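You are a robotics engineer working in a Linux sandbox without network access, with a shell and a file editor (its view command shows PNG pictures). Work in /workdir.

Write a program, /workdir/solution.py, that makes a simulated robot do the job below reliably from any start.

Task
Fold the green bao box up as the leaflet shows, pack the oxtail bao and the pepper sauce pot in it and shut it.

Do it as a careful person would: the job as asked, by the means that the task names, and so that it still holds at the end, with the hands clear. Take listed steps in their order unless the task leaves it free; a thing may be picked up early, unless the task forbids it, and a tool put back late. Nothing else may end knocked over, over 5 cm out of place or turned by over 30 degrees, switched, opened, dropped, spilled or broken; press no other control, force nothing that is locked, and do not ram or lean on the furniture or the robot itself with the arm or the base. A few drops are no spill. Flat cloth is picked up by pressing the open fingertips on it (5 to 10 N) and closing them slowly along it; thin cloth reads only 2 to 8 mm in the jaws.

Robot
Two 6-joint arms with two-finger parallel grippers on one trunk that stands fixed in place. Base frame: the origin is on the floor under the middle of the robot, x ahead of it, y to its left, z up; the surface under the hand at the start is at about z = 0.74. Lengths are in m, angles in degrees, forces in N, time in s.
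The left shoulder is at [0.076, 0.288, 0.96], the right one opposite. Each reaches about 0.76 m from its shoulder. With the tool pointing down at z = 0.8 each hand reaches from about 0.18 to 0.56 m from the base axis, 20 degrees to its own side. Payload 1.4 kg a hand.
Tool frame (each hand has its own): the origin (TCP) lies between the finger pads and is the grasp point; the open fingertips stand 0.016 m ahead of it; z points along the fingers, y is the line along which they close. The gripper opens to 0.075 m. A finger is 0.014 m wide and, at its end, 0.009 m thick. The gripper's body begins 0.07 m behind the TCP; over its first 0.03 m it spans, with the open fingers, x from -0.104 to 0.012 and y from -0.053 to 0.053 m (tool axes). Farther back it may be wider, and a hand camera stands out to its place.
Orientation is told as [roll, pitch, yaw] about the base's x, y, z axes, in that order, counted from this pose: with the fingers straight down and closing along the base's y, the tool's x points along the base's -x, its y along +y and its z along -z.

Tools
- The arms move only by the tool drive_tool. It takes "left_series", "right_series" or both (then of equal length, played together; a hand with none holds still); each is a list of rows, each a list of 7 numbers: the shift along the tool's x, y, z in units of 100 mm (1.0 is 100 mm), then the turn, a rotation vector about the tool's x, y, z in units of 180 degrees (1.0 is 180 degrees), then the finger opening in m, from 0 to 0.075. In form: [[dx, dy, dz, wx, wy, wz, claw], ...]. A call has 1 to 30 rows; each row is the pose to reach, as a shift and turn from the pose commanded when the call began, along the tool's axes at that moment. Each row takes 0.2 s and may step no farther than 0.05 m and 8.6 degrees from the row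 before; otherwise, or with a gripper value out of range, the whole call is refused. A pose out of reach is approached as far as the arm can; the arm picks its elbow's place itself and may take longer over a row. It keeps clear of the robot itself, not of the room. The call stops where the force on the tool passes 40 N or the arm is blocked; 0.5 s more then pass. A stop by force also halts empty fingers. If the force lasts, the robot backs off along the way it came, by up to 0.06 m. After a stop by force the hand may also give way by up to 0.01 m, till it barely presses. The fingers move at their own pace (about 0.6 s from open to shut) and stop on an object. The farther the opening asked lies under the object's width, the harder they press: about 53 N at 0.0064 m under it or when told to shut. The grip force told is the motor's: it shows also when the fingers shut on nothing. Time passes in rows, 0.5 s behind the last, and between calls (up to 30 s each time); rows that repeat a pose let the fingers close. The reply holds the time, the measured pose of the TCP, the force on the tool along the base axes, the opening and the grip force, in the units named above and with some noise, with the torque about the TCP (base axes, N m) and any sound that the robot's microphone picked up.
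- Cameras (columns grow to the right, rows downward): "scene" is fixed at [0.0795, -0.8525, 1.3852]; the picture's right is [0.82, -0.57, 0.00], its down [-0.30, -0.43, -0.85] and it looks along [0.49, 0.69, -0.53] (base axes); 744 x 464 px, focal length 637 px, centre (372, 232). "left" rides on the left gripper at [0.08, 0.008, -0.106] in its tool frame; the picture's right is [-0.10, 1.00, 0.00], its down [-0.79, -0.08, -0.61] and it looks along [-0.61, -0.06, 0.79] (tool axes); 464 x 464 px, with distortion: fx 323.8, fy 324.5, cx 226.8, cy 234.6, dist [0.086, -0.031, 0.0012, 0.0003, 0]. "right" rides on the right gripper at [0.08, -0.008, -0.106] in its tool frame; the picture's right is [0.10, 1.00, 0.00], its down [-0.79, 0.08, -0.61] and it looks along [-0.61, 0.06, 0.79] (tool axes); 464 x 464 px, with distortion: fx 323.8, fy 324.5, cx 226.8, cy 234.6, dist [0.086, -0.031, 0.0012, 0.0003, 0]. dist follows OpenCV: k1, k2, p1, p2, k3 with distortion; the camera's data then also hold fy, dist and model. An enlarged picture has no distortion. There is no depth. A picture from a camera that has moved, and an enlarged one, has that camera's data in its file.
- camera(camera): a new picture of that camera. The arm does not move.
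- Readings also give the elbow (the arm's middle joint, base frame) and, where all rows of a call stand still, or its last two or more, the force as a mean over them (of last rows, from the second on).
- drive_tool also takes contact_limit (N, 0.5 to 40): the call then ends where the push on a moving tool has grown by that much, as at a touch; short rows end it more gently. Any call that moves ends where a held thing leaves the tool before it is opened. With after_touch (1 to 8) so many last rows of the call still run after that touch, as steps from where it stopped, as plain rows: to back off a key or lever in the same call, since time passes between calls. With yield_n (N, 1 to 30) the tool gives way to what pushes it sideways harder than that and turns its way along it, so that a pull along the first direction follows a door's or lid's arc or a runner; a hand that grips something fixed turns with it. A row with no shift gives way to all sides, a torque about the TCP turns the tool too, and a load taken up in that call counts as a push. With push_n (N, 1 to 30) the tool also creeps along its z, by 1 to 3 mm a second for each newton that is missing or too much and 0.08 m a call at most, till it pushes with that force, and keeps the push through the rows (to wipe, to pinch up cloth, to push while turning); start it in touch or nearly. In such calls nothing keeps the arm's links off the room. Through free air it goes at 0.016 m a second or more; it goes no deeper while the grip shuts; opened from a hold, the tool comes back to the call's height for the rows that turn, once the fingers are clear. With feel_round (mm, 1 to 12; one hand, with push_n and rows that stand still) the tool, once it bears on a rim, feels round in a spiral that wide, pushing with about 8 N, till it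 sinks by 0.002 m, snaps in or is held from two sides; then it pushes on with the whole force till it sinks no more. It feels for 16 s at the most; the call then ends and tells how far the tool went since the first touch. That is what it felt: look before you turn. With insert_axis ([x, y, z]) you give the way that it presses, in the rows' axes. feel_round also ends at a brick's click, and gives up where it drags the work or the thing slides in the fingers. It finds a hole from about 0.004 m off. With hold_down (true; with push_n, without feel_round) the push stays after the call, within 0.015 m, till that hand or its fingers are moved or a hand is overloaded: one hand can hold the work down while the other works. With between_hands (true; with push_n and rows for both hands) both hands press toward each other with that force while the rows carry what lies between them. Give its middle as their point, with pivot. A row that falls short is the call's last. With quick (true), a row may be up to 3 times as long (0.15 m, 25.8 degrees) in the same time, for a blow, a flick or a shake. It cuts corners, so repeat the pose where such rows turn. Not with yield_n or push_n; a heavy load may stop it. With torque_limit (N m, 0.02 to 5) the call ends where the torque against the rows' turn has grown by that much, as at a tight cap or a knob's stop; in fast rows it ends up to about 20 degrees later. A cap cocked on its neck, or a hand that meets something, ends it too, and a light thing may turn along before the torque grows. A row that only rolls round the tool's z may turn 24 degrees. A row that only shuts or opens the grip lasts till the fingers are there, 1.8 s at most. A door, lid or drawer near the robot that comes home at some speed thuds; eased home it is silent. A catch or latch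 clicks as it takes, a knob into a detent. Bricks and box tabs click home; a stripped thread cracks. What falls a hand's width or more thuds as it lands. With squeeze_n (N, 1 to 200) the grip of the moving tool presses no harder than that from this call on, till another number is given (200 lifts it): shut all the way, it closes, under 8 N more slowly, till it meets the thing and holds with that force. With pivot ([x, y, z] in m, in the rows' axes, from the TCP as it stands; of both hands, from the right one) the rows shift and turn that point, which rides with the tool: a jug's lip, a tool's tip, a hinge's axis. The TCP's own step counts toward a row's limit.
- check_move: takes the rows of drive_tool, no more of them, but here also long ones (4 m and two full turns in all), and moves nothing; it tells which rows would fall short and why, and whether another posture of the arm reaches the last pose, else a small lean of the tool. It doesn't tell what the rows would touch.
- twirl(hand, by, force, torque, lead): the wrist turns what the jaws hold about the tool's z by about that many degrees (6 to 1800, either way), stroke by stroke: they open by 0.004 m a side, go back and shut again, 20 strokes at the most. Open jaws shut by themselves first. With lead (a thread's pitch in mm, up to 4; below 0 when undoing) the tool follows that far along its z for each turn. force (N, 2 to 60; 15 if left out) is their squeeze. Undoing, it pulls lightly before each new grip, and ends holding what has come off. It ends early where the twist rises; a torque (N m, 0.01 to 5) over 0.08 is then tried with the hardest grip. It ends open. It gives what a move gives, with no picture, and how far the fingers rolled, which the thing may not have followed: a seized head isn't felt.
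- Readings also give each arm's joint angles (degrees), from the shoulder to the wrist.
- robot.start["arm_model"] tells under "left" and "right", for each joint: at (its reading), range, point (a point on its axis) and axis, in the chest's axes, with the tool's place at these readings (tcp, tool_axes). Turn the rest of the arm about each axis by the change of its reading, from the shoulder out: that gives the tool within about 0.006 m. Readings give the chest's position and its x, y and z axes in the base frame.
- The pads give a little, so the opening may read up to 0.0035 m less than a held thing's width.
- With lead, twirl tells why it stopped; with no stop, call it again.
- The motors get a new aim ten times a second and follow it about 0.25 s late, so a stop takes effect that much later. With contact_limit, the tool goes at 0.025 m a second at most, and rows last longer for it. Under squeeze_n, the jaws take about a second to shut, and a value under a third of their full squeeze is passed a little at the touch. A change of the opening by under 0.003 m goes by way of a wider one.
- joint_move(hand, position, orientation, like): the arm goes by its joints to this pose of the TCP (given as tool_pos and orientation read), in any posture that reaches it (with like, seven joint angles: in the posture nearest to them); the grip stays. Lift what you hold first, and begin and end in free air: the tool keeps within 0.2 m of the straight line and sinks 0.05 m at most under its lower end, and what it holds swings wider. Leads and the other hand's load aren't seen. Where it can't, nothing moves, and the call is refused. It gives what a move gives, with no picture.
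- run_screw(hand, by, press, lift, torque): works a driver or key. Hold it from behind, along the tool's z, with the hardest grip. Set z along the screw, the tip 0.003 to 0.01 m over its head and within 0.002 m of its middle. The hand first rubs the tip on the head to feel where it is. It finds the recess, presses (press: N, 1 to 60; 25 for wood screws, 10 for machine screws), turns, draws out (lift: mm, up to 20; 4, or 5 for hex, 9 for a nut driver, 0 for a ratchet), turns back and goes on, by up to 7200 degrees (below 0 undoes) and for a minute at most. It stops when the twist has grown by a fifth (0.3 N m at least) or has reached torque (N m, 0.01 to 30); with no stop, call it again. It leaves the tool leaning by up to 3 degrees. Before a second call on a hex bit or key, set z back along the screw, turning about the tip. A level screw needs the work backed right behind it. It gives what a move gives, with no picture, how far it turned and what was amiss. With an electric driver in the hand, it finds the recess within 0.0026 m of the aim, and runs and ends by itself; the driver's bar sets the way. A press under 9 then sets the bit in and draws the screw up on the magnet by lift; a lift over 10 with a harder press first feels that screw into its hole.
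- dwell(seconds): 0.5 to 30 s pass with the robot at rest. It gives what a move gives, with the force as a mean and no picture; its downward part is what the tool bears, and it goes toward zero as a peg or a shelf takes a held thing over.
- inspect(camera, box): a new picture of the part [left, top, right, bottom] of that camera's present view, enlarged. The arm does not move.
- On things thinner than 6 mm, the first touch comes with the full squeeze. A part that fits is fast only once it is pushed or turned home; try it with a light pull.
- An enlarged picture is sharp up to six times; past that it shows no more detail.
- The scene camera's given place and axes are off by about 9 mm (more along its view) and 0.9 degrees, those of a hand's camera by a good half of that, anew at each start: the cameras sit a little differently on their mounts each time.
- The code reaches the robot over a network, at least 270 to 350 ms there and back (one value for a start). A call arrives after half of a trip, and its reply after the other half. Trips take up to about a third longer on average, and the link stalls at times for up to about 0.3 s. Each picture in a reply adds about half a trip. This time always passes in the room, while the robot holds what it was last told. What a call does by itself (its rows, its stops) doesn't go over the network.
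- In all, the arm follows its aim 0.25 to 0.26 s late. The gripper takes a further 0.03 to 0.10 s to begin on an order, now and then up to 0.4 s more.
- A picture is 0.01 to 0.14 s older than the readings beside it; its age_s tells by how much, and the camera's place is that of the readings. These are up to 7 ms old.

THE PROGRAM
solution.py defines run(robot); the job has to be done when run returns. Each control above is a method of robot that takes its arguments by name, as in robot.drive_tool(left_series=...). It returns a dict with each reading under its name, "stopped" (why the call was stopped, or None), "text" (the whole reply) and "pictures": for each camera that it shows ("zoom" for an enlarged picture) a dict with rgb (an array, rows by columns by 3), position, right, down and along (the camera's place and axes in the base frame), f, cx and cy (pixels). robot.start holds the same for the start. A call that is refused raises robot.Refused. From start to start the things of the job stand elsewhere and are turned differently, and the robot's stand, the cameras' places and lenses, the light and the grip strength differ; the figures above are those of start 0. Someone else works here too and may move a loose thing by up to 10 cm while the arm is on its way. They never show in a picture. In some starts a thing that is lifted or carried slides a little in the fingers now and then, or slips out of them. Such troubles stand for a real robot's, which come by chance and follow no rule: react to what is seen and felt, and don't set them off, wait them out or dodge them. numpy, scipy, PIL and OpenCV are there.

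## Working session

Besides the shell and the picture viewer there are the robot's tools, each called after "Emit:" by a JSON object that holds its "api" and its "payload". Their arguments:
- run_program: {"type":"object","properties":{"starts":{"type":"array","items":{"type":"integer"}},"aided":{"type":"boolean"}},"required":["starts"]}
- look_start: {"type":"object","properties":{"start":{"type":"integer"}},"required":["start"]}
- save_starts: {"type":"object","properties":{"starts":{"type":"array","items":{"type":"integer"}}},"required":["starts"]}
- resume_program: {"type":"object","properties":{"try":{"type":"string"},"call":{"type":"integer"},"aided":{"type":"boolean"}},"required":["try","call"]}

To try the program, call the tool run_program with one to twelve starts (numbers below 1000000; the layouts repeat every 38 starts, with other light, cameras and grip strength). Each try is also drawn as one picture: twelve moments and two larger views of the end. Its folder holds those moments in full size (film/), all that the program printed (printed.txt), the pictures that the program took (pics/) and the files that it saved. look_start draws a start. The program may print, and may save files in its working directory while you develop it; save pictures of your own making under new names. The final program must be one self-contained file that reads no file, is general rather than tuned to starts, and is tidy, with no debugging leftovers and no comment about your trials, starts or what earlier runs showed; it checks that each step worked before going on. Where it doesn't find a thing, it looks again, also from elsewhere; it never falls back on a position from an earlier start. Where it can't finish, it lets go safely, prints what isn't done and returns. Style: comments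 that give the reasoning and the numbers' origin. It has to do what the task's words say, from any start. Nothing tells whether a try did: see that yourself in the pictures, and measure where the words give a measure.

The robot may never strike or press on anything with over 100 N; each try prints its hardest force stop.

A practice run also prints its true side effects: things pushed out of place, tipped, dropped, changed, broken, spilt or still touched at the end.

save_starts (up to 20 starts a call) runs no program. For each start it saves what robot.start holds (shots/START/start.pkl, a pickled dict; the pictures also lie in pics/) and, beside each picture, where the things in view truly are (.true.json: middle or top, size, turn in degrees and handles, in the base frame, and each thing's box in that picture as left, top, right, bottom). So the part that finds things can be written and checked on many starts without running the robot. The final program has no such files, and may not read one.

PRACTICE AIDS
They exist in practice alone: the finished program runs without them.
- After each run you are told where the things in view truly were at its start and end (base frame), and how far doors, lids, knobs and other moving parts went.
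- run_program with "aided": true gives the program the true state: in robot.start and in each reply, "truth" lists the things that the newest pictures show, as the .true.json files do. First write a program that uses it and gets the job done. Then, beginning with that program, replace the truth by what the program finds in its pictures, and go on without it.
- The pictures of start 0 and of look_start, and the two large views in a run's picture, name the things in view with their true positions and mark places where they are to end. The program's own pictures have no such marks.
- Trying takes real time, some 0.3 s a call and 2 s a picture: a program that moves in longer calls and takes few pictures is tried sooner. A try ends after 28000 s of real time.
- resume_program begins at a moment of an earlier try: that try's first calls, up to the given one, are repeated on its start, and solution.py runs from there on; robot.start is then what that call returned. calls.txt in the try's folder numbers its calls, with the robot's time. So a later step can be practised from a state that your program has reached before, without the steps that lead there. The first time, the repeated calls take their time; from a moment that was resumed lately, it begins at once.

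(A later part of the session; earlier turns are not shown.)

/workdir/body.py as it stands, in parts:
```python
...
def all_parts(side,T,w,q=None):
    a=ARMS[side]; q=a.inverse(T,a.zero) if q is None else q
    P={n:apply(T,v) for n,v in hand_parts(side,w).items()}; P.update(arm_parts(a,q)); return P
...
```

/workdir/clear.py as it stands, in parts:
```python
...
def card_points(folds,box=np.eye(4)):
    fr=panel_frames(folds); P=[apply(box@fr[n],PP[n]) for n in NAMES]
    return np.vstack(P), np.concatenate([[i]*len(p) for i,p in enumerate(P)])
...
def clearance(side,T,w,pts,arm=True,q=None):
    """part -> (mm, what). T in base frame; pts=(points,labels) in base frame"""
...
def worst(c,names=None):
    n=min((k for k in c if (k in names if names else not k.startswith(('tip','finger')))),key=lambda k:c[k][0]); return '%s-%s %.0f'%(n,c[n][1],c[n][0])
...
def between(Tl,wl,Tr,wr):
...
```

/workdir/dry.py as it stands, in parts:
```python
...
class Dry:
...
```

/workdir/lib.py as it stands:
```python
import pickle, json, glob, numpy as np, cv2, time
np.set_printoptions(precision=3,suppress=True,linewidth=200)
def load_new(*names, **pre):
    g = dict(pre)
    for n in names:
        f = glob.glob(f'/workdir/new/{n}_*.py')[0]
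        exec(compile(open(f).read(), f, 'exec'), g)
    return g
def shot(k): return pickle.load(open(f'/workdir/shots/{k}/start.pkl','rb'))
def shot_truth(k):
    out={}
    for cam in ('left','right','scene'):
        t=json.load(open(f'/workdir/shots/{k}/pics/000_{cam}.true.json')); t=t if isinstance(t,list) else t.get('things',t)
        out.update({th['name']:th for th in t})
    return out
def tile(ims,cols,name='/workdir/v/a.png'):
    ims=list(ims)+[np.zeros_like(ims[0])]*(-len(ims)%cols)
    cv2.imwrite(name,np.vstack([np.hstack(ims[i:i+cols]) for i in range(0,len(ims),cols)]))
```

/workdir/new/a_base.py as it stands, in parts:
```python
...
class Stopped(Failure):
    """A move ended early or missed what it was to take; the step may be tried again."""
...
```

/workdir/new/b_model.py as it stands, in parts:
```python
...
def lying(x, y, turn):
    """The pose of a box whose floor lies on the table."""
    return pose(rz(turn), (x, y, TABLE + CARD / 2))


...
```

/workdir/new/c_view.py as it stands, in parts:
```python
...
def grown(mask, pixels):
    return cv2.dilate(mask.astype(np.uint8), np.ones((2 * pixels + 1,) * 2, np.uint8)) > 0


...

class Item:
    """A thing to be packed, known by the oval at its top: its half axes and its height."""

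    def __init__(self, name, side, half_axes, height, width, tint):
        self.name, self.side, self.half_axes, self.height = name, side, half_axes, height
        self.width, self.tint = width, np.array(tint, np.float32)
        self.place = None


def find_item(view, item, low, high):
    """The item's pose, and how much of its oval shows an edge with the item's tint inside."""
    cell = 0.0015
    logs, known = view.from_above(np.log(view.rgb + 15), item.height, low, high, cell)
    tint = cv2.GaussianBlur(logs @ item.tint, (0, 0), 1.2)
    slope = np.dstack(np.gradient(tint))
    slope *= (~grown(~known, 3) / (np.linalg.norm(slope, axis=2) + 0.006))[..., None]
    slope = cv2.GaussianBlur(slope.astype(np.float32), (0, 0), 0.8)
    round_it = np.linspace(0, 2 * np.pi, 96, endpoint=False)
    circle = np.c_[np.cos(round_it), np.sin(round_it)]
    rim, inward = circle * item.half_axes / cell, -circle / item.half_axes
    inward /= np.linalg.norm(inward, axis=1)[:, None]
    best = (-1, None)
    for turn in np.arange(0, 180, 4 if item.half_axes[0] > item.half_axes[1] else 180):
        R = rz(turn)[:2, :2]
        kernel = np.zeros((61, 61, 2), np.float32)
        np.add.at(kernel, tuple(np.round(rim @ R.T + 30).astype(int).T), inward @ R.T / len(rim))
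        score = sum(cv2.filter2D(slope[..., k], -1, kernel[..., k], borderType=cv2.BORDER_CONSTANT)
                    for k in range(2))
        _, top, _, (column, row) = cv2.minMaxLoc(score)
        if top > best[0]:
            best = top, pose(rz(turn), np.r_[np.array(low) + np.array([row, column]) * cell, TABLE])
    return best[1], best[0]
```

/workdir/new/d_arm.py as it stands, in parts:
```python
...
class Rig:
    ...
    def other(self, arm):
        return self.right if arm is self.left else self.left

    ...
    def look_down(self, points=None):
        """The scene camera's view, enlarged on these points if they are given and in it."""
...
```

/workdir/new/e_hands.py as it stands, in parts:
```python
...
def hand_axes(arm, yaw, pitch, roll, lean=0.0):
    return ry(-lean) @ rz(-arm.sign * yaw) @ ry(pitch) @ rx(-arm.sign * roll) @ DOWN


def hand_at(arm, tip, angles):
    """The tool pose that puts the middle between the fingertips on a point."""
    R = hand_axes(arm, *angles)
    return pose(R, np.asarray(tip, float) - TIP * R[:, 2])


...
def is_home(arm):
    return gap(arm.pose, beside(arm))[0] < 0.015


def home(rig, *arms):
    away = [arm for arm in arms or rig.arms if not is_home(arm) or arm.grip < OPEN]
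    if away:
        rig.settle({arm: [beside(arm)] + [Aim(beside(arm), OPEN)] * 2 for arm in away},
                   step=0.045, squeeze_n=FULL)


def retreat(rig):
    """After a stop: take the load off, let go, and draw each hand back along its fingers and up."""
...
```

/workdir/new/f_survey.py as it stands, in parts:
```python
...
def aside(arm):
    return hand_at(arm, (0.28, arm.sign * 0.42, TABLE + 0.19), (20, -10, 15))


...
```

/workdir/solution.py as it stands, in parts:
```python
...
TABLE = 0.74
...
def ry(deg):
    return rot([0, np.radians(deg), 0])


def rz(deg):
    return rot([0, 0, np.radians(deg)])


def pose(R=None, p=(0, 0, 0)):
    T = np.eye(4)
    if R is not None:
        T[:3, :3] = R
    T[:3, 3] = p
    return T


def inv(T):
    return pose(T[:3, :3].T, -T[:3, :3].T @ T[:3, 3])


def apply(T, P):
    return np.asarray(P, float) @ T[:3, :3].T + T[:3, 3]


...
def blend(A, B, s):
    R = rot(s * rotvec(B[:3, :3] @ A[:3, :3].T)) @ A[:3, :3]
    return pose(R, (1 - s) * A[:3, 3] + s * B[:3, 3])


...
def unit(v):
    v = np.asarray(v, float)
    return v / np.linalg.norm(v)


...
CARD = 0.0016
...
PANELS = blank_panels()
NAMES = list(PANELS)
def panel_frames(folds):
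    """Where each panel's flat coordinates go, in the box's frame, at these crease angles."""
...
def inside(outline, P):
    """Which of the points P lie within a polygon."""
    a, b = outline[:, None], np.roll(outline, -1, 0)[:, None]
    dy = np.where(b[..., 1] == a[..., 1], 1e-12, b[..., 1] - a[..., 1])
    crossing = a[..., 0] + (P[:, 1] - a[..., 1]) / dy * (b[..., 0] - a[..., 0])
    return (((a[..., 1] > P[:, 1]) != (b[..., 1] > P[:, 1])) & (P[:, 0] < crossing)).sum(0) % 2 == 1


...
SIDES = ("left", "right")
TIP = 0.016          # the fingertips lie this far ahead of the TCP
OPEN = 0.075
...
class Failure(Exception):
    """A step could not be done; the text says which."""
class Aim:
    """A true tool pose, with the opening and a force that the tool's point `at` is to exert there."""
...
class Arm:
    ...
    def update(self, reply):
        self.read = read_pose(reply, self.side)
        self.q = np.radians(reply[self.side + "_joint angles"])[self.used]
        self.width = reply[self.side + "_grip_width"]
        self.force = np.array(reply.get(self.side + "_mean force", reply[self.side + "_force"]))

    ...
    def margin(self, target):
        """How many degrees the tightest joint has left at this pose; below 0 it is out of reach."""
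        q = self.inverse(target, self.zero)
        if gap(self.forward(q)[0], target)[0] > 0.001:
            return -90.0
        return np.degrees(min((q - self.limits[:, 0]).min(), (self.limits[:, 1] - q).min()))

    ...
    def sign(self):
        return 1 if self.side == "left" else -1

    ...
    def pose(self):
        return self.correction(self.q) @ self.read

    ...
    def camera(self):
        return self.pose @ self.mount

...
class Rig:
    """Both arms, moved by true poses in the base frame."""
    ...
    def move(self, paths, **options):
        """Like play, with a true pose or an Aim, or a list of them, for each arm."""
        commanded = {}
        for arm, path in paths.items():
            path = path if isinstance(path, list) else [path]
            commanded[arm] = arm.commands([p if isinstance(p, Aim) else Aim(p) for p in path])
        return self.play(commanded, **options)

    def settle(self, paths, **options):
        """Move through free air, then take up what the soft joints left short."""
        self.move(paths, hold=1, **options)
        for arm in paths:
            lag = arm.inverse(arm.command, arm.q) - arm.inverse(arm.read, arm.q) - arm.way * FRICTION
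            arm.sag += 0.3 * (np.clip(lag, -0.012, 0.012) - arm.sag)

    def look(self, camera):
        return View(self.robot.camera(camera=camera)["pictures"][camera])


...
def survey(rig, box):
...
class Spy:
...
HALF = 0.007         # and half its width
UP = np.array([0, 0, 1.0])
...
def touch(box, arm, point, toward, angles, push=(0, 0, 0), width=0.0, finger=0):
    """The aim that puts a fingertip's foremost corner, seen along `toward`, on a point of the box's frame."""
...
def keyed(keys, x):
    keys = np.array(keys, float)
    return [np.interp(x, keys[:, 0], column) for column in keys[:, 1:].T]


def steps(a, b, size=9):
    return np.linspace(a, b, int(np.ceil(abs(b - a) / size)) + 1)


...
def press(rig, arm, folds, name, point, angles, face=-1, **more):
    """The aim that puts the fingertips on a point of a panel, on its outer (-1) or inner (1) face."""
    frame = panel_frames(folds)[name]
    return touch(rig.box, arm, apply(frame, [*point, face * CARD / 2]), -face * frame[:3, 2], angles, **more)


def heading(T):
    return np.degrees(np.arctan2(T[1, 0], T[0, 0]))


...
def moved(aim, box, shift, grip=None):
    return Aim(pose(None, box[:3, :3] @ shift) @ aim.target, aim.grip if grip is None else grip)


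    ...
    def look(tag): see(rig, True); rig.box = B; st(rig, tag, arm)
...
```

```bash
cd /workdir/new
python3 - <<'E'
s=open('c_view.py').read()
a=s.index('class Item:'); b=s.index('def find_item')
s=s[:a]+s[b:]
open('c_view.py','w').write(s)
E
cat > g_track.py <<'E'
def track(views, box, seen, expected):
    return box, dict(expected)


def see(rig):
    """Fit the box's pose and creases to fresh pictures from both hands and the scene camera."""
    frames = panel_frames(rig.folds)
    points = apply(rig.box, np.vstack([apply(frames[name], PANELS[name][3]) for name in NAMES]))
    views = [rig.look(arm, 0.003 if is_home(arm) else 0.02) for arm in rig.arms] + [rig.look_down(points)]
    rig.box, rig.folds = track(views, rig.box, rig.seen, rig.folds)
    rig.seen = dict(rig.folds)
E
cat > h_place.py <<'E'
# ---------------------------------------------------------------- doing, checking and repeating

# The back wall is folded with the lid turned to the left, clear of the leaflet and in the left wrist's
# range. All else is done square to the robot, as near as the trunk lets a leaning hand come.
BACK_PLACE, MAIN_PLACE = lying(0.375, 0, 17), lying(0.40, 0, 0)


def attempt(rig, step, *arguments):
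    """Run a step, bring both hands home however it ends, and look at the result."""
    try:
        step(rig, *arguments)
        home(rig)
    except Stopped:
        retreat(rig)
    see(rig)


def in_place(rig, slack=1.0):
    dx, dy = rig.box[:2, 3] - rig.place[:2, 3]
    return max(abs(dx) / 0.010, abs(dy) / 0.018, abs(heading(rig.box) - heading(rig.place)) / 3.5) < slack


def bring_to_place(rig, slack=1.0):
    for _ in range(8):
        if in_place(rig, slack):
            return
        flaps_flat = max(rig.folds[side + " outer"] + rig.folds[side + " inner"] for side in SIDES) < 25
        attempt(rig, drag if flaps_flat else slide)
        slack = min(slack, 1.3)
    if not in_place(rig, 2):
        raise Failure("the box could not be moved to where the hands reach it")


def repeat(rig, what, done, step, *arguments, tries=4):
    """Attempt a step until a look shows it done; the box is put back first if it has strayed."""
    for _ in range(tries):
        if not done():
            bring_to_place(rig, 2)
            attempt(rig, step, *arguments)
    if not done():
        raise Failure(what)


# ---------------------------------------------------------------- moving the box

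def next_stroke(rig):
    """Where one drag is to bring the blank. The leaflet stands at the far right, so a lid that points
    to the right is swung round farther to the left."""
    turn, goal = heading(rig.box), rig.place
    if turn < -8 and rig.folds["back"] < 20:
        goal = lying(0.36, 0.12, min(turn + (30 if rig.box[1, 3] > 0.07 else 10), 10))
    return lying(*goal[:2, 3], turn + np.clip(heading(goal) - turn, -30, 30))


def finger_spot(rig, arm, goal):
    """The point of the flat card, farthest to the hand's side, that stays over the table and in reach."""
    flat = [number for number, name in enumerate(NAMES)
            if rig.folds["back"] + rig.folds["left wing"] < 10 or name.endswith(("inner", "top", "outer"))]
    cells = np.argwhere(~grown(~np.isin(RASTER, flat), 22)[::5, ::5])
    spots = np.c_[cells * 0.005 - 0.32, np.zeros(len(cells))]
    ends = np.array([apply(T, spots) for T in (rig.box, goal)])
    stretch = np.linalg.norm((ends - arm.points[1])[..., :2], axis=2).max(0)
    awkward = np.maximum(0.33 - ends[..., 0].min(0), 0) + np.maximum(stretch - 0.44, 0)
    return spots[np.argmax(arm.sign * ends[..., 1].mean(0) - 10 * awkward - 0.1 * np.abs(spots[:, 0]))]


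def drag(rig, force=9):
    """Slide the blank under a fingertip of each hand; one alone could not turn it."""
    goal = blend(rig.box, next_stroke(rig), 1.25)       # the card creeps back under the fingers
    spots = {arm: finger_spot(rig, arm, goal) for arm in rig.arms}

    def aim(arm, point, height=0.0, push=(0, 0, 0)):
        return Aim(hand_at(arm, point + height * UP, (0, -5, 5)), 0.0, push)

    def tips():
        return {arm: np.r_[apply(arm.pose, [0, 0, TIP])[:2], rig.box[2, 3]] for arm in spots}

    here = {arm: apply(rig.box, spot) for arm, spot in spots.items()}
    rig.settle({arm: [aim(arm, p, 0.1), aim(arm, p, 0.012)] for arm, p in here.items()}, squeeze_n=FULL)
    rig.move({arm: [aim(arm, p), aim(arm, p, 0, -force * UP)] for arm, p in here.items()}, step=0.008, hold=1)
    ends = {arm: apply(goal @ inv(rig.box), p) for arm, p in tips().items()}
    for friction in (0.5, 0.55, 0.65, 0.75):
        here = tips()
        way = {arm: np.linalg.norm(ends[arm] - p) for arm, p in here.items()}
        if max(way.values()) < 0.006:
            break
        push = {arm: force * (friction * (ends[arm] - p) / max(way[arm], 0.006) - UP) for arm, p in here.items()}
        rig.move({arm: [aim(arm, p, 0, push[arm]), aim(arm, ends[arm], 0, push[arm])] for arm, p in here.items()},
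                 step=0.01, hold=1)
    rig.box = blend(rig.box, goal, 0.8)
    rig.move({arm: [aim(arm, p, 0, -2 * UP), aim(arm, p, 0.012), aim(arm, p, 0.1)] for arm, p in tips().items()})


def on_front_wall(rig, arm, angle, grip, back=0.0, force=0, y=0.063):
    """The aim that has the front wall's upper part between the fingers, drawn back along them."""
    spot = apply(panel_frames({"front": angle})["front"], [-0.111, arm.sign * y, 0])
    R = ry(angle - 90) @ hand_axes(arm, 90, -37, 0)
    return Aim(rig.box @ pose(R, spot - back * R[:, 2]), grip, -force * UP, (0, 0, 0))


def grip_front(rig, arm, force, y=0.063):
    angle = rig.folds["front"]
    rig.settle({arm: [on_front_wall(rig, arm, angle, 0.035, back, y=y) for back in (0.09, 0.045)]}, squeeze_n=FULL)
    rig.move({arm: on_front_wall(rig, arm, angle, 0.035, y=y)}, step=0.015)
    rig.move({arm: on_front_wall(rig, arm, angle, 0.0, y=y)}, hold=3)
    check_pinch(arm)
    rig.move({arm: on_front_wall(rig, arm, angle, 0.0, 0, force, y)}, step=0.012)


def release_front(rig, arm, angle, y=0.063):
    rig.move({arm: [on_front_wall(rig, arm, angle, grip, back, y=y)
                    for grip, back in [(0, 0)] + [(0.035, 0)] * 3 + [(0.035, 0.09)]]})


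def check_pinch(arm):
    if arm.width < 0.0005:       # card reads about 1.1 mm, empty fingers 0.2 at the most
        raise Stopped("the fingers missed the card")


def slide(rig):
    """Slide the standing box by its front wall."""
    arm = rig.right if rig.box[1, 3] < 0.03 else rig.left
    grip_front(rig, arm, 1, 0.045)
    rig.box = rig.place
    rig.move({arm: on_front_wall(rig, arm, rig.folds["front"], 0.0, 0, 1, 0.045)}, step=0.008, hold=2)
    release_front(rig, arm, rig.folds["front"], 0.045)
E
cat > i_walls.py <<'E'
# ---------------------------------------------------------------- front and back walls
# Points on panels are given where they lie on the flat blank.

def hold(rig, arm, x, y, width, angles, high=0.1):
    """Press on the card with 20 N, half of what stops a move; gives the way back up."""
    def aim(z, force=0):
        return touch(rig, arm, [x, y, z], -UP, angles, -force * UP, width)

    rig.settle({arm: [aim(high), aim(0.012)]}, squeeze_n=FULL)
    rig.move({arm: [aim(-0.003), aim(0.001, 20)]}, step=0.01, hold=1)
    return [aim(0.001), aim(0.012), aim(high)]


def hook(rig, arm, hinge, out, length, top, angles, force):
    """Catch a flat flap's edge on a fingertip's corner and carry it up round its crease.

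    `hinge` is a point of the crease and `out` the way from there to the edge. The finger lands on the
    table just beyond the edge and pushes toward the crease; the edge stays caught by that push.
    """
    out = np.array(out, float)

    def aim(angle, radius=length, z=0.0, push=0, down=0):
        along = out * np.cos(np.radians(angle)) + UP * np.sin(np.radians(angle))
        return touch(rig, arm, hinge + along * radius + UP * z, -out - UP, angles,
                     -unit(along + out) * push - UP * down)

    rig.move({arm: aim(0, length + 0.003, 0.09)})
    for beyond in length + np.array([0.003, 0.006, 0.002, 0.009]):
        rig.settle({arm: [aim(0, beyond, 0.04), aim(0, beyond, 0.007)]}, squeeze_n=FULL)
        rig.move({arm: [aim(0, beyond, -0.001), aim(0, beyond, -0.001, 0, 4)]}, step=0.005, hold=1)
        rig.move({arm: aim(0, length, -0.001, force + 2, 4)}, step=0.008, hold=1)
        rig.move({arm: [aim(angle, push=force) for angle in (6, 12)]}, hold=1)
        if abs((apply(inv(rig.box) @ arm.pose, aim(0).at) - hinge) @ out - length) < 0.014:
            break
        rig.move({arm: pose(None, 0.02 * UP) @ arm.pose})       # it rode over the edge
    else:
        raise Stopped("the edge was not caught")
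    rig.move({arm: [aim(angle, push=force) for angle in steps(12, top)[1:]]}, hold=1)
    rig.move({arm: [aim(top, length + 0.015), aim(top * 0.6, length + 0.025)]}, hold=1)


def crack_wing(rig):
    """Bend the lid's left wing up a little, so that it can be pinched."""
    up = hold(rig, rig.right, 0.108, -0.02, 0.0, (90, -33, 0))
    hook(rig, rig.left, np.array([0.18, 0.0825, 0]), (0, 1, 0), 0.0583, 50, (0, -5, -5), 4)
    rig.folds["left wing"] = 24
    rig.move({rig.left: touch(rig, rig.left, [0.15, 0.18, 0.1], -UP, (0, -5, 0)), rig.right: up})


def raise_back(rig):
    """Lift lid and back wall by the wing, then bend the wing flat again: the sides need its room."""
    if rig.folds["back"] < 35 and rig.folds["left wing"] < 15:
        return crack_wing(rig)
    arm, back, wing, lid = rig.left, rig.folds["back"], rig.folds["left wing"], rig.folds["lid"]

    def aim(back, wing, grip=None, out=0.048, twist=None):
        frame = panel_frames({"back": back, "lid": lid, "left wing": wing})["left wing"]
        if twist is None:          # keeps the wrist within its range as the lid comes up
            twist = np.interp(back, (0, 30, 60, 90, 115), (0, 5, 22, 42, 50))
        return Aim(rig.box @ frame @ pose(hand_axes(arm, twist, 0, 90), (0.186, 0.0825 + out, 0)), grip)

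    up = hold(rig, rig.right, -0.04, -0.06, 0.0, (90, -38, -20))
    rig.settle({arm: [aim(back, max(45, wing + 10), 0.02, 0.11), aim(back, wing + 4, 0.02, 0.09)]})
    rig.move({arm: aim(back, wing + 7)}, step=0.012)
    rig.move({arm: aim(back, wing + 7, 0.0)}, hold=5, squeeze_n=35)
    check_pinch(arm)
    for key in ((30, 30), (60, 28), (90, 25), (115, 25)):
        if key[0] > back:
            rig.move({arm: aim(*key)}, step=0.015, hold=1)
    for *key, twist in ((90, 10, 48), (88, -15, 48), (86, -32, 48), (80, 0, 40), (60, 5, 28)):
        rig.move({arm: aim(*key, twist=twist)}, step=0.015, hold=1)
    rig.move({arm: aim(60, 5, 0.03, twist=28)}, hold=2, squeeze_n=FULL)
    rig.move({arm: aim(60, 10, out=0.1, twist=28)})
    rig.folds.update({"back": 50, "left wing": 2})
    rig.move({rig.right: up})


# The back wall's angle -> the finger's distance from the crease, and the hand's angles.
BACK_KEYS = [(45, 0.085, 0, 0, 76), (65, 0.065, 10, 20, 62), (85, 0.058, 20, 15, 60),
             (100, 0.055, 25, 5, 60), (120, 0.052, 28, -5, 55), (145, 0.052, 25, -20, 45)]


def overfold_back(rig):
    """Push the back wall over until its ears meet the flaps; it then stays at about 84 degrees."""
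    arm = rig.left

    def aim(angle, y=0.066, force=0.0):
        radius, *angles = keyed(BACK_KEYS, angle)
        return press(rig, arm, {"back": angle}, "back", (0.056 + radius, y), angles, force)

    first = min(rig.folds["back"], 75) - 10
    rig.move({arm: moved(rig, arm, aim(first, 0.175), 0.03, 0.03, 0)})
    up = hold(rig, rig.right, 0.0, -0.2, OPEN, (90, -38, 0))
    rig.settle({arm: aim(first, 0.175)})
    rig.move({arm: aim(first)})
    rig.move({arm: [aim(a, force=np.interp(a, (100, 152), (1, 7))) for a in steps(first, 152)]}, hold=25)
    rig.move({arm: [aim(angle) for angle in steps(152, 68)]})
    rig.folds["back"] = 84
    rig.move({arm: aim(68, 0.19), rig.right: up})


def raise_front(rig):
    up = hold(rig, rig.left, -0.010, 0.03, 0.045, (90, -38, -4), 0.13)
    hook(rig, rig.right, np.array([-0.056, -0.04, 0]), (-1, 0, 0), 0.0663, 70, (90, -22, 6), 6)
    rig.folds["front"] = 38
    rig.move({rig.right: touch(rig, rig.right, [-0.125, -0.08, 0.09], -UP, (90, -22, 0))})
    rig.move({rig.left: up})


def overfold_front(rig):
    """As the back wall. The holder stands on the side flap, since the wall comes down over the floor."""
    if rig.folds["front"] < 24:
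        return raise_front(rig)
    arm = rig.right

    def aim(angle, force=0.0):
        angles = (90, -15, np.interp(angle, (15, 60, 150), (-15, -12, -8)))
        return press(rig, arm, {"front": angle}, "front", (-0.106, -0.04), angles, force)

    first = min(rig.folds["front"], 70) - 12
    up = hold(rig, rig.left, 0.0, 0.2, OPEN, (90, -38, 0), 0.13)
    rig.settle({arm: [touch(rig, arm, [-0.128, -0.06, z], -UP, (90, -20, -10)) for z in (0.1, 0.02)]})
    rig.move({arm: [aim(a, np.interp(a, (100, 150), (1, 6))) for a in steps(first, 150)]}, hold=25)
    rig.move({arm: [aim(angle) for angle in steps(150, 68)]})
    rig.folds["front"] = 85
    rig.move({arm: touch(rig, arm, [-0.1, -0.06, 0.12], -UP, (90, -15, 0)), rig.left: up})


# ---------------------------------------------------------------- ears

def on_ear(rig, arm, wall, lean, angle, height, radius, angles, force, **more):
    name = f"{arm.side} {wall} ear"
    point = ((0.056 + height) * (1 if wall == "back" else -1), arm.sign * (0.0886 + radius))
    return press(rig, arm, {wall: lean, name: angle}, name, point, angles, force, **more)


def fold_back_ear(rig, arm):
    """No one posture follows the ear all the way: a level hand starts it, a leaning one finishes it."""
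    name, back = arm.side + " back ear", rig.folds["back"]

    def start(angle, force=0.0):
        angles = keyed([(0, 0, 0, 64), (90, 10, -4, 70)], angle)
        return on_ear(rig, arm, "back", back, angle, 0.032, 0.040, angles, force)

    def finish(angle, force=0.0):
        angles = keyed([(45, 90, -38, -18, 14), (110, 90, -36, -14, 10), (160, 90, -28, -20, 10)], angle)
        lean = np.interp(angle, (105, 160), (back, min(back, 70)))      # nothing holds the wall; it yields
        height = np.interp(angle, (60, 130), (0.034, 0.028))
        return on_ear(rig, arm, "back", lean, angle, height, 0.036, angles, force)

    if rig.folds[name] < 42:
        rig.settle({arm: [moved(rig, arm, start(-20), 0, 0.07, 0.03), moved(rig, arm, start(-20), 0, 0.035, 0)]})
        rig.move({arm: start(-20)})
        rig.move({arm: [start(angle, 0.5) for angle in steps(-20, 92, 12)]}, hold=1)
        rig.folds[name] = 50
        rig.move({arm: [start(70), moved(rig, arm, start(45), 0, 0.02, 0),
                        moved(rig, arm, start(45), -0.01, 0.07, 0.03)]})
    rig.settle({arm: [moved(rig, arm, finish(25), -0.02, 0.06, 0.03), moved(rig, arm, finish(25), 0, 0.02, 0)]})
    for first, last in ((25, 110), (110, 160)):
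        rig.move({arm: [finish(angle, 0.5) for angle in steps(first, last, 12)]}, hold=2)
    rig.move({arm: [finish(angle) for angle in steps(160, 70, 15)] + [moved(rig, arm, finish(70), -0.01, 0.05, 0.02)]})
    rig.folds.update({name: 88, "back": min(back, 75)})


def fold_front_ear(rig, arm):
    """The far finger sweeps the ear in; closing the hand takes it on toward the wall."""
    def aim(angle, force=0.0):
        width = np.interp(angle, (30, 75, 110, 145, 163), (0.0, 0.055, 0.050, 0.027, 0.012))
        return on_ear(rig, arm, "front", rig.folds["front"], angle, 0.032, np.interp(angle, (40, 90), (0.040, 0.033)),
                      (90, -48, 0), force, width=width, finger=arm.sign)

    rig.settle({arm: [moved(rig, arm, aim(-18), 0.02, 0.06, 0.05), moved(rig, arm, aim(-18), 0, 0.04, 0)]})
    rig.move({arm: aim(-18)})
    for first, last in ((-18, 110), (110, 163)):
        rig.move({arm: [aim(angle, 0.5) for angle in steps(first, last, 12)]}, hold=2)
    rig.move({arm: [aim(angle) for angle in steps(163, 80, 15)] + [moved(rig, arm, aim(80), 0, 0.05, 0.04)]})
    rig.folds[arm.side + " front ear"] = 89


EAR_IN = 82        # an ear that stands out farther jams the side wall


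def fold_ears(rig, arm):
    """Both ears of one side, the back one first, while the other hand holds the box by its front wall."""
    holder = rig.other(arm)
    grip_front(rig, holder, 18)
    see(rig)
    for wall, fold in (("back", fold_back_ear), ("front", fold_front_ear)):
        for _ in range(2):
            if rig.folds[f"{arm.side} {wall} ear"] < EAR_IN:
                fold(rig, arm)
                home(rig, arm)
                see(rig)
    rig.move({holder: on_front_wall(rig, holder, 93, 0.0, 0, 8)}, hold=2)      # leaves the wall upright
    rig.folds["front"] = 85
    release_front(rig, holder, 90)
E
cat > j_sides.py <<'E'
# ---------------------------------------------------------------- side walls

# The inner finger's way under a flap, up with it and over the ears: outward, height, opening, pitch, roll.
ROLL_PATH = [(0.245, 0.010, 0, -5, 20), (0.205, 0.011, 0, -5, 22), (0.178, 0.017, 0, -10, 30),
             (0.169, 0.036, 0, -20, 30), (0.151, 0.061, 0, -35, 25), (0.127, 0.078, 0.02, -40, 25),
             (0.098, 0.086, 0.04, -40, 25), (0.071, 0.084, 0.042, -40, 22), (0.046, 0.076, 0.044, -40, 15),
             (0.042, 0.055, 0.044, -40, 8), (0.046, 0.032, 0.040, -40, 3)]


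def rolling(rig, arm, *keys):
    return [touch(rig, arm, [0.008, arm.sign * y, z], [0, -arm.sign, 0], (0, pitch, roll),
                  width=width, finger=-arm.sign) for y, z, width, pitch, roll in keys]


def over_ears(rig, arm, z, width, force=0, x=0.012):
    """The aim that has the fingers astride both ears of a side, or its finished wall."""
    return Aim(rig.box @ hand_at(arm, (x, arm.sign * 0.0886, z), (0, -37, 0)), width, -force * UP, (HALF, 0, TIP))


def leave_ears(rig, arm):
    rig.move({arm: [over_ears(rig, arm, *key) for key in (
        (0.012, 0.012), (0.025, 0.05), (0.025, 0.05), (0.08, 0.05, 0, -0.005), (0.12, 0.05, 0, -0.03))]},
        squeeze_n=FULL)


def raise_side(rig, arm):
    """Hook the flap and push it upright once. Front and back walls are still free to give way to it."""
    hook(rig, arm, np.array([0, arm.sign * 0.160, 0]), (0, arm.sign, 0), 0.0674, 75, (0, -5, -6), 4)
    rig.settle({arm: rolling(rig, arm, ROLL_PATH[0])})
    rig.move({arm: rolling(rig, arm, *ROLL_PATH[1:7], (0.088, 0.075, 0.04, -40, 25))}, step=0.012, hold=3)
    rig.move({arm: rolling(rig, arm, ROLL_PATH[5], (0.19, 0.07, 0.02, -35, 25), (0.24, 0.09, 0.0, -20, 25))})
    rig.folds.update({arm.side + " outer": 45, arm.side + " top": 10, arm.side + " inner": 30})


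def erect_back(rig, arm, holder):
    """Push the back wall upright while the holder shuts on its ears, which locks both walls.

    The inner wall can't close over the ears of a wall that leans.
    """
    def aim(angle, y=0.088, force=0):
        return press(rig, arm, {"back": angle}, "lid", (0.156, arm.sign * y), (-6, 0, 68), push=(-force, 0, 0))

    first = min(rig.folds["back"], 70) - 12
    rig.settle({arm: [aim(80, 0.19), aim(first, 0.17)]})
    rig.move({arm: [aim(first)] + [aim(angle, force=1) for angle in steps(first, 89)]}, hold=1)
    rig.move({holder: over_ears(rig, holder, 0.005, 0.0, 15)}, hold=3)
    rig.folds["back"] = 87
    rig.move({arm: [aim(72), aim(72, 0.18)]})


def roll_side(rig, arm):
    """Roll the inner wall over, shut the fingers lightly on both walls, and press the top with the palm."""
    def astride(width, z, force=0, y=0.092, pitch=-48, x=0.035):
        tip = (x, arm.sign * (y - max(width, 0.007) / 2), z)
        return Aim(rig.box @ hand_at(arm, tip, (0, pitch, 0)), width, -force * UP, (0, 0, -0.078))

    rig.settle({arm: rolling(rig, arm, (0.23, 0.05, 0.0, -20, 25), (0.18, 0.04, 0.0, -20, 30))})
    rig.move({arm: rolling(rig, arm, *ROLL_PATH[4:])}, step=0.012, hold=1)
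    rig.move({arm: astride(0.040, 0.025, 0, 0.100, -40, 0.008)}, step=0.01)
    rig.move({arm: astride(0.024, 0.025, 0, 0.092, -40, 0.008)}, hold=2)
    rig.move({arm: astride(0.024, 0.016, 0, 0.1005)}, step=0.01, hold=1)
    rig.move({arm: astride(0.0, 0.016)}, hold=9, squeeze_n=6)
    rig.move({arm: [astride(0.0, 0.012, force) for force in (12, 20, 20, 26)]}, step=0.008, hold=2)
    rig.move({arm: [astride(0.0, 0.014, 3), astride(0.03, 0.022, 0, 0.1035)]}, step=0.01, hold=2, squeeze_n=FULL)
    rig.folds.update({arm.side + part: 90 for part in (" outer", " top", " inner")})
    rig.move({arm: [over_ears(rig, arm, *key) for key in (
        (0.03, 0.04), (0.08, 0.05, 0, -0.005), (0.12, 0.05, 0, -0.03))]})


def fold_side(rig, arm):
    """One side wall, while the other hand stands on the floor astride the ears of the other side."""
    holder = rig.other(arm)
    rig.settle({holder: [over_ears(rig, holder, 0.12, 0.06, 0, -0.03), over_ears(rig, holder, 0.08, 0.06, 0, -0.005)]})
    rig.move({holder: [over_ears(rig, holder, 0.025, 0.06), over_ears(rig, holder, 0.015, 0.014)]}, step=0.015, hold=2)
    rig.move({holder: [over_ears(rig, holder, 0.003, 0.014), over_ears(rig, holder, 0.005, 0.014, 15)]},
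             step=0.01, hold=1)
    see(rig)
    for _ in range(2):
        if rig.folds[arm.side + " outer"] < 30:
            raise_side(rig, arm)
            home(rig, arm)
            see(rig)
    if rig.folds[arm.side + " outer"] >= 30:
        erect_back(rig, arm, holder)
        home(rig, arm)
        see(rig)
        roll_side(rig, arm)
        home(rig, arm)
    leave_ears(rig, holder)
E
cat > k_items.py <<'E'
# ---------------------------------------------------------------- the bao and the pot

class Item:
    """A thing to be packed. It is known by the oval at its top: half axes, height and the tint inside."""

    def __init__(self, name, arm, width, half_axes, height, tint, parking, berth):
        self.name, self.arm, self.width = name, arm, width
        self.half_axes, self.height, self.tint = half_axes, height, np.array(tint, np.float32)
        self.round = half_axes[0] == half_axes[1]
        self.parking = np.r_[parking, TABLE]      # clear of all that card and hands sweep
        self.berth = np.r_[berth, 0]              # its place in the box
        self.place = None


SURE = 0.6         # the share of an item's oval that has to show


def sight(rig, view, item, middle, reach):
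    place, share = find_item(view, item, np.array(middle[:2]) - reach, np.array(middle[:2]) + reach)
    if share > SURE:
        item.place = place
    return share > SURE


def look_for(rig, item):
    """Find an item on its hand's side of the table: with the scene camera, else with the hand's."""
    arm = item.arm
    middle, reach = (0.43, arm.sign * 0.25), np.array([0.34, 0.33])
    if sight(rig, rig.look_down(), item, middle, reach):
        return
    for x, y, yaw, pitch in ((0.3, 0.36, 0, 8), (0.28, 0.3, -60, 15), (0.3, 0.16, 0, 8), (0.3, 0.36, 110, 15)):
        rig.settle({arm: Aim(hand_at(arm, (x, arm.sign * y, TABLE + 0.26), (yaw, pitch, 0)), OPEN)}, step=0.045)
        if sight(rig, rig.look(arm), item, middle, reach):
            return
    raise Failure(f"the {item.name} was not found")


def over(item, point, angles, height, grip=None):
    return Aim(hand_at(item.arm, np.r_[point[:2], TABLE + height], angles), grip)


def grasp_angles(item, goal, yaws, pitches):
    """The hand's angles at the item and at its goal: across the item, in reach, and as upright as may be."""
    arm = item.arm
    across = range(-90, 91, 30) if item.round else (-arm.sign * heading(item.place)) % 180 - np.array([0, 180])
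    options = [((yaw, pitch, roll), (yaw + more if yaws is None else more, pitch, roll))
               for yaw in across for more in yaws or (0, -40, 40) for pitch in pitches for roll in (0, -12, 12)]
    options.sort(key=lambda o: abs(o[0][1] - pitches[0]) + 2 * abs(o[0][2]) + 0.1 * abs(o[0][0] - o[1][0])
                 + 0.05 * abs(o[0][0]))
    for start, end in options:
        poses = [over(item, point, angles, height).target
                 for point, angles in ((item.place[:3, 3], start), (goal, end)) for height in (0.01, 0.12)]
        if all(not near_trunk(T) and arm.margin(T) > 6 for T in poses):
            return start, end
    raise Failure(f"the {item.name} is out of reach")


def near_trunk(T):
    """The robot keeps its hands 0.19 m ahead of its middle, less toward the shoulders."""
    P = apply(T, [(0, 0, TIP), (0.1, 0, -0.11), (-0.1, 0, -0.08), (-0.044, 0, -0.24)])
    return (P[:, 0] < np.interp(np.abs(P[:, 1]), (0.17, 0.3), (0.19, 0.1))).any()


def pick_up(rig, item, goal, yaws, pitches):
    """Close in on an item until two looks agree, and lift it a little; gives the hand's angles."""
    arm = item.arm
    for height in (0.13, 0.075, 0.075, 0.075):
        point, (start, end) = item.place[:3, 3], grasp_angles(item, goal, yaws, pitches)
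        rig.settle({arm: over(item, point, start, height, OPEN)}, step=0.04, squeeze_n=FULL)
        if not sight(rig, rig.look(arm), item, point, 0.15):
            raise Stopped("the item is no longer there")
        if height < 0.1 and np.linalg.norm(item.place[:3, 3] - point) < 0.008:
            break
    point = item.place[:3, 3]
    rig.move({arm: [over(item, point, start, 0.06), over(item, point, start, 0.010)]}, step=0.015, hold=1)
    rig.move({arm: over(item, point, start, 0.010, 0.0)}, hold=6, squeeze_n=10)      # both are soft and light
    if abs(arm.width - item.width) > 0.009:
        raise Stopped("the fingers missed the item")
    rig.move({arm: over(item, point, start, 0.028)}, step=0.012, carrying=True)
    return start, end


def put_down(rig, item, point, angles, width, height=0.010):
    arm = item.arm
    if arm.width < item.width - 0.012:
        raise Stopped("the item has slipped out")
    rig.move({arm: over(item, point, angles, height)}, step=0.012, hold=1, carrying=True)
    rig.move({arm: over(item, point, angles, height, width)}, hold=3, squeeze_n=FULL)
    rig.move({arm: over(item, point, angles, 0.11)})
    item.place = pose(rz(-arm.sign * angles[0]), np.r_[point[:2], TABLE])


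def park(rig, item):
    """Carry an item, just over the table, out of the way of the folding."""
    arm = item.arm
    for _ in range(5):
        look_for(rig, item)
        if np.linalg.norm(item.place[:3, 3] - item.parking) < 0.025:
            return
        try:
            _, angles = pick_up(rig, item, item.parking, None, (-15, -5, -25, 5, -35, 15, -45))
            rig.move({arm: over(item, item.parking, angles, 0.028)}, step=0.02, carrying=True)
            put_down(rig, item, item.parking, angles, OPEN)
            if sight(rig, rig.look(arm), item, item.parking, 0.06):
                return home(rig, arm)
        except Stopped:
            retreat(rig)
    raise Failure(f"the {item.name} could not be moved out of the way")


def is_packed(rig, item):
    """Look into the box from the item's side."""
    arm, berth = item.arm, apply(rig.box, item.berth)
    rig.settle({arm: over(item, berth, (90 - arm.sign * heading(rig.box), -5, -8), 0.14, OPEN)})
    there = sight(rig, rig.look(arm), item, rig.box[:3, 3], 0.13)
    home(rig, arm)
    return there and (np.abs(apply(inv(rig.box), item.place[:3, 3])[:2]) < (0.04, 0.068)).all()


def pack(rig, item):
    """Carry an item low up to the box, then over the side wall and down to its place."""
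    arm = item.arm
    for _ in range(5):
        try:
            if item.place is None:
                look_for(rig, item)
            berth, edge = apply(rig.box, [item.berth, (-0.012, arm.sign * 0.2, 0)])
            _, angles = pick_up(rig, item, berth, [90 - arm.sign * heading(rig.box)], (-18, -26, -34, -10))
            rig.move({arm: [over(item, edge, angles, 0.028), over(item, edge, angles, 0.098)]},
                     step=0.025, carrying=True)
            rig.settle({arm: over(item, berth, angles, 0.098)}, step=0.025, carrying=True)
            put_down(rig, item, berth, angles, item.width + 0.010, 0.012)
        except Stopped:
            retreat(rig)
        if is_packed(rig, item):
            return
        item.place = None
        see(rig)
    raise Failure(f"the {item.name} is not packed")
E
cat > l_lid.py <<'E'
# ---------------------------------------------------------------- the lid

def on_tuck(rig, arm, lid, tuck, slant, grip=None, deep=0.030, y=0.060):
    """The aim that has the tuck between the fingers, from the side and slanted toward its crease."""
    frame = panel_frames({"back": rig.folds["back"], "lid": lid, "tuck": tuck})["tuck"]
    along = -np.array([np.sin(np.radians(slant)), arm.sign * np.cos(np.radians(slant)), 0])
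    across = -arm.sign * UP
    R = np.array([np.cross(across, along), across, along]).T
    return Aim(rig.box @ frame @ pose(R, (0.2324 + deep, arm.sign * y, 0)), grip)


def fold_wing(rig, arm):
    """As a front ear: one finger sweeps the wing in, and closing the hand takes it on toward the lid."""
    name = arm.side + " wing"

    def aim(angle):
        point = (0.179, arm.sign * (0.0825 + np.interp(angle, (40, 90), (0.044, 0.036))))
        width = np.interp(angle, (30, 75, 110, 145, 163, 172), (0.0, 0.058, 0.054, 0.029, 0.012, 0.005))
        return press(rig, arm, {**rig.folds, name: angle}, name, point, (90, -72, 0), 0.5,
                     width=width, finger=-arm.sign)

    rig.settle({arm: [moved(rig, arm, aim(-22), -0.02, 0.07, 0.02), moved(rig, arm, aim(-22), 0, 0.05, 0)]},
               squeeze_n=FULL)
    rig.move({arm: aim(-22)})
    for first, last in ((-22, 100), (100, 165)):
        rig.move({arm: [aim(angle) for angle in steps(first, last, 12)]}, hold=4)
    rig.move({arm: [aim(angle) for angle in steps(165, 70, 15)] + [moved(rig, arm, aim(70), 0, 0.05, 0)]})
    rig.folds[name] = 90


WING_IN = 85       # a wing that stands out farther lands on the side wall
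TUCK_BENT = 33


def fold_lid_flaps(rig, arm):
    """The other hand pinches the tuck and bends it, and so holds the lid while this one folds its wing."""
    holder, lid, tuck = rig.other(arm), rig.folds["lid"], rig.folds["tuck"]
    slant = 3 if tuck < TUCK_BENT else 15
    rig.settle({holder: [on_tuck(rig, holder, lid, tuck, slant + 30, 0.04, 0.06, 0.15),
                         on_tuck(rig, holder, lid, tuck, slant + 20, 0.04, 0.05, 0.105)]}, squeeze_n=FULL)
    rig.move({holder: on_tuck(rig, holder, lid, tuck, slant)}, step=0.015, hold=1)
    rig.move({holder: on_tuck(rig, holder, lid, tuck, slant, 0.0)}, hold=5, squeeze_n=35)
    check_pinch(holder)
    if tuck < TUCK_BENT:       # to about half of the right angle; shutting the lid does the rest
        keys = [(0, 25), (0, 50), (-1, 70), (-2, 85), (-3, 98), (-3, 98), (-1, 70), (0, 46)]
        rig.move({holder: [on_tuck(rig, holder, lid + more, angle, slant) for more, angle in keys if angle > tuck]},
                 step=0.012, hold=1)
        tuck = rig.folds["tuck"] = 44
    leave = [on_tuck(rig, holder, lid, tuck, slant + more, 0.045, *spot) for more, *spot in (
        [0], [0], [0], [15, 0.045, 0.105], [25, 0.05, 0.15])]
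    see(rig)
    for _ in range(2):
        if rig.folds[arm.side + " wing"] < WING_IN:
            fold_wing(rig, arm)
            home(rig, arm)
            see(rig)
    rig.move({holder: leave}, squeeze_n=FULL)


# Lid, tuck, the hand's roll, spare opening, and the front finger's distance from the tuck's crease. The
# tuck is squeezed well past the right angle, so that its edge comes down inside the front wall.
ROOF_KEYS = [(0, 55, -12, 0.03, 0.032), (0, 100, -10, 0.015, 0.032), (18, 118, -10, 0, 0.032),
             (38, 125, -17, 0, 0.032), (54, 125, -27, 0, 0.032), (66, 119, -32, 0, 0.032),
             (74, 110, -32, 0, 0.029), (82, 100, -32, 0, 0.024)]


def shut_lid(rig):
    """Take lid and tuck like a roof between the fingers, lower them together, and press the lid home."""
    arm, back = rig.right, np.clip(rig.folds["back"], 82, 90)

    def roof(lid, tuck, roll, spare, deep):
        frames = panel_frames({"back": back, "lid": lid, "tuck": tuck})
        R = hand_axes(arm, 90, -36, roll)
        across = R[:, 1] * np.sign(R[0, 1])
        front = apply(frames["tuck"], [0.2324 + deep, 0, -CARD / 2])
        inward = frames["lid"][:3, 2]
        width = (apply(frames["lid"], [0.2, 0, -CARD / 2]) - front) @ inward / min(across @ inward, -0.05)
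        width = np.clip(width + spare, 0.02, OPEN)
        return Aim(rig.box @ pose(R, front + across * width / 2 - R @ [HALF, 0, TIP]), width,
                   -np.interp(lid, (0, 40), (0, 0.6)) * UP)

    def on_lid(lid, roll, force=0):
        return press(rig, arm, {"back": back, "lid": lid}, "lid", (0.203, 0), (90, -36, roll),
                     width=0.07, finger=arm.sign, push=-force * UP)

    first = roof(*ROOF_KEYS[0])
    rig.settle({arm: [moved(rig, arm, first, -0.02, 0.16, 0.04), moved(rig, arm, first, -0.003, 0, 0.028)]},
               squeeze_n=FULL)
    for key in ROOF_KEYS:
        rig.move({arm: roof(*key)}, step=0.01, hold=2)
    rig.move({arm: on_lid(82, -25, 1.5)}, step=0.01, hold=2)
    rig.move({arm: [on_lid(88, -12, 2), on_lid(96, 5, 4)]}, step=0.008, hold=2)
    rig.folds.update(lid=93, tuck=86)
    rig.move({arm: [on_lid(92, 5), moved(rig, arm, on_lid(88, 0), 0, 0, 0.06)]})
E
cat > m_run.py <<'E'
# ---------------------------------------------------------------- the job

def prepare(rig, items):
    """Calibrate roughly, clear the table, lay the blank ready, and calibrate again where the work is."""
    surveys = survey(rig)
    home(rig)
    for item in items:
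        park(rig, item)
    home(rig)
    see(rig)
    rig.place = BACK_PLACE
    bring_to_place(rig)
    survey(rig, surveys)
    home(rig)


def fold_back_wall(rig, items):
    see(rig)
    repeat(rig, "the back wall could not be lifted",
           lambda: rig.folds["back"] > 35 and rig.folds["left wing"] < 15, raise_back, tries=6)
    repeat(rig, "the back wall does not stand", lambda: rig.folds["back"] > 77, overfold_back)


def fold_front_wall(rig, items):
    rig.place = MAIN_PLACE
    bring_to_place(rig)
    repeat(rig, "the front wall does not stand", lambda: rig.folds["front"] > 78, overfold_front, tries=6)


def fold_all_ears(rig, items):
    for arm in (rig.right, rig.left):
        repeat(rig, f"the {arm.side} ears are not in",
               lambda: min(rig.folds[f"{arm.side} {wall} ear"] for wall in ("back", "front")) >= EAR_IN,
               fold_ears, arm, tries=3)


def fold_sides(rig, items):
    for arm in rig.arms:
        repeat(rig, f"the {arm.side} side wall is not locked",
               lambda: rig.folds[arm.side + " outer"] > 80, fold_side, arm)


def pack_items(rig, items):
    for item in items:
        bring_to_place(rig, 2)
        pack(rig, item)
        see(rig)


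def fold_wings(rig, items):
    for arm in rig.arms:
        repeat(rig, f"the lid's {arm.side} wing is not in",
               lambda: rig.folds[arm.side + " wing"] >= WING_IN and rig.folds["tuck"] >= TUCK_BENT,
               fold_lid_flaps, arm, tries=3)


def close_box(rig, items):
    repeat(rig, "the lid does not stay shut", lambda: rig.folds["back"] + rig.folds["lid"] > 172, shut_lid)


STAGES = [("get ready", prepare), ("fold the back wall up", fold_back_wall),
          ("fold the front wall up", fold_front_wall), ("fold the ears in", fold_all_ears),
          ("fold and lock the side walls", fold_sides), ("pack the bao and the pot", pack_items),
          ("fold the lid's wings and tuck", fold_wings), ("shut the lid", close_box)]


def things_to_pack(rig):
    return [Item("bao", rig.left, 0.053, (0.040, 0.023), 0.034, (2, 1, -1), (0.40, 0.50), (0.0, 0.031)),
            Item("sauce pot", rig.right, 0.050, (0.018, 0.018), 0.033, (1, -0.5, -0.5), (0.37, -0.41), (0.0, -0.046))]


def run(robot):
    rig = Rig(robot)
    items = things_to_pack(rig)
    for number, (_, stage) in enumerate(STAGES):
        try:
            stage(rig, items)
        except (Failure, robot.Refused) as failure:
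            print(f"Stopped: {failure}. Not done: {'; '.join(name for name, _ in STAGES[number:])}.")
            try:
                retreat(rig)
            except (Failure, robot.Refused):
                print("The hands could not be drawn clear.")
            return
    print("The box is folded, packed and shut.")
E
cd ..; cat > mk.py <<'E'
"""mk.py [dev extra.py ...]: new/?_*.py (+ dev files) -> solution.py"""
import sys, glob
parts=[open(f).read().strip() for f in sorted(glob.glob('/workdir/new/?_*.py'))]+[open(f'/workdir/dev/{n}.py').read().strip() for n in sys.argv[1:]]
src='\n\n\n'.join(parts)+'\n'
compile(src,'solution.py','exec'); open('/workdir/solution.py','w').write(src); print(src.count('\n'),'lines')
E
mkdir -p dev; python3 mk.py
```

```text
1536 lines
```

```bash
cd /workdir; cat > dry2.py <<'E'
"""Dry run of the whole chain in new/: joint margins, trunk, card (transit rows), items, arm against arm."""
import sys, glob, numpy as np
import clear as C
from dry import Dry
from lib import shot, shot_truth
G={}
for f in sorted(glob.glob('/workdir/new/?_*.py')): exec(compile(open(f).read(),f,'exec'),G)
globals().update({k:v for k,v in G.items() if not k.startswith('__')})
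class D2(Dry):
    def __init__(s,start,warn=3): Dry.__init__(s,dict(G,Arm=C.Arm),start,warn); s.rig=None; s.items=[]; s.check=False; s.hook=D2.row; s.worst={}
    def where(s):
        f=sys._getframe(); out=[]
        while f:
            if '/new/' in f.f_code.co_filename and f.f_code.co_name not in ('play','move','attempt','repeat','<lambda>'): out.append('%s:%d'%(f.f_code.co_name,f.f_lineno))
            f=f.f_back
        return ' < '.join(out[:3])
    def note(s,kind,mm,what,lim):
        if mm<lim and mm<s.worst.get(kind,(999,))[0]: s.worst[kind]=(mm,what)
    def row(s):
        for side in s.moving:
            T,w,q=s.T[side],s.w[side],s.q[side]
            P=C.all_parts(side,T,w,q); V=np.vstack([v for n,v in P.items() if n not in('upper','elbow','fore')])
            s.note(side+' trunk',((V[:,0]-np.interp(np.abs(V[:,1]),(0.17,0.3),(0.175,0.05))).min())*1000,'',0)
            if not s.check: continue
            w_=s.where()
            if w_.startswith(('settle','home')):
                c=C.clearance(side,T,w,C.card_points(s.rig.folds,s.rig.box),True,q); n=min(c,key=lambda k:c[k][0]+(99 if c[k][1]=='table' else 0)); s.note(side+' card',c[n][0],n+'-'+c[n][1],6)
            for it in s.items:
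                if it.place is not None and it.arm.side==side and not any(k in w_ for k in ('pick_up','put_down','park','pack')):
                    t=np.linspace(0,6.28,16); Q=np.array([it.place[:3,3]+[r*np.cos(a),r*np.sin(a),z] for a in t for r,z in ((it.half_axes[0]+.006,.03),(.02,.042))])
                    c=C.clearance(side,T,w,(Q,np.zeros(len(Q),int)),True,q); n=min(c,key=lambda k:c[k][0]+(999 if c[k][1]=='table' else 0))
                    if c[n][1]!='table': s.note(side+' item',c[n][0],n,20)
        if s.check and np.linalg.norm(s.T['left'][:3,3]-s.T['right'][:3,3])<0.33:
            b=C.between(s.T['left'],s.w['left'],s.T['right'],s.w['right']).split(); s.note('arms',float(b[1]),b[0],15)
    def drive_tool(s,**kw):
        s.moving=[k for k in s.arms if k+'_series' in kw]; s.worst={}
        r=Dry.drive_tool(s,**kw)
        if s.worst: print('#%d'%s.n,{k:'%.0f %s'%v for k,v in s.worst.items()},s.where())
        for k in s.arms: r[k+'_grip_width']=max(s.w[k],s.held.get(k,0.0011))
        return r
    held={}
def fresh(k=0,box=None,check=True):
    robot=D2(shot(k)); rig=Rig(robot); robot.rig=rig; rig.box=rig.place=box
    rig.settle({a:Aim(aside(a),OPEN) for a in rig.arms}); home(rig); robot.check=check
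    for a in rig.arms: a.lost=False
    return rig
def nosee(rig): rig.seen=dict(rig.folds)
G['see']=nosee
_settle=Rig.settle
def settle(self,paths,**o): self.move(paths,hold=1,**o)
Rig.settle=settle
def sight(rig,view,item,middle,reach):
    rig.robot.held={item.arm.side:item.width}; return True
G['sight']=sight; Rig.look=lambda *a,**k:None; Rig.look_down=lambda *a,**k:None
def chain(rig,stages,dx=0,dy=0,dh=0):
    items=things_to_pack(rig); rig.robot.items=items
    for it in items: it.place=pose(rz(40),it.parking)
    G['bring_to_place']=lambda rig,slack=1: setattr(rig,'box',lying(rig.place[0,3]+dx,rig.place[1,3]+dy,heading(rig.place)+dh))
    rig.place=BACK_PLACE
    for name,stage in STAGES[1:]:
        G['bring_to_place'](rig); rig.robot.check=name[:9] in stages or any(s in name for s in stages); t=rig.robot.time
        print('==',name); stage(rig,items); rig.robot.held={}; print('   %.0f s'%(rig.robot.time-t))
        if 'pack' in name: rig.robot.items=[]
if __name__=='__main__':
    a=[float(v) for v in sys.argv[1:4]]
    chain(fresh(0,BACK_PLACE),sys.argv[4:],*a)
E
time python3 dry2.py 0 0 0 2>&1 | cut -c1-200
```

```text
== fold the back wall up
Traceback (most recent call last):
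  File "/workdir/dry2.py", line 66, in <module>
    chain(fresh(0,BACK_PLACE),sys.argv[4:],*a)
    ~~~~~^^^^^^^^^^^^^^^^^^^^^^^^^^^^^^^^^^^^^
  File "/workdir/dry2.py", line 62, in chain
    print('==',name); stage(rig,items); rig.robot.held={}; print('   %.0f s'%(rig.robot.time-t))
                      ~~~~~^^^^^^^^^^^
  File "/workdir/new/m_run.py", line 19, in fold_back_wall
    repeat(rig, "the back wall could not be lifted",
    ~~~~~~^^^^^^^^^^^^^^^^^^^^^^^^^^^^^^^^^^^^^^^^^^
  File "/workdir/new/h_place.py", line 41, in repeat
    raise Failure(what)
Failure: the back wall could not be lifted
real	0m4.807s
user	0m4.673s
sys	0m0.129s
```

```bash
cd /workdir; python3 - <<'E'
s=open('dry2.py').read()
s=s.replace("exec(compile(open(f).read(),f,'exec'),G)","exec(compile(open(f).read().replace('length) < 0.014','length) < 9'),f,'exec'),G)")
open('dry2.py','w').write(s)
E
(time python3 dry2.py 0 0 0) 2>&1 | cut -c1-200
```

```text
== fold the back wall up
#22 {'left trunk': '-36 '} raise_back:69 < fold_back_wall:19
#23 {'left trunk': '-13 '} raise_back:71 < fold_back_wall:19
   103 s
== fold the front wall up
   55 s
== fold the ears in
   110 s
== fold and lock the side walls
   179 s
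== pack the bao and the pot
   54 s
== fold the lid's wings and tuck
#195 right margin 2 joint 4 row 16/24  fold_lid_flaps:46 < fold_wings:52
   63 s
== shut the lid
   28 s

real	0m6.531s
user	0m6.659s
sys	0m0.048s
```

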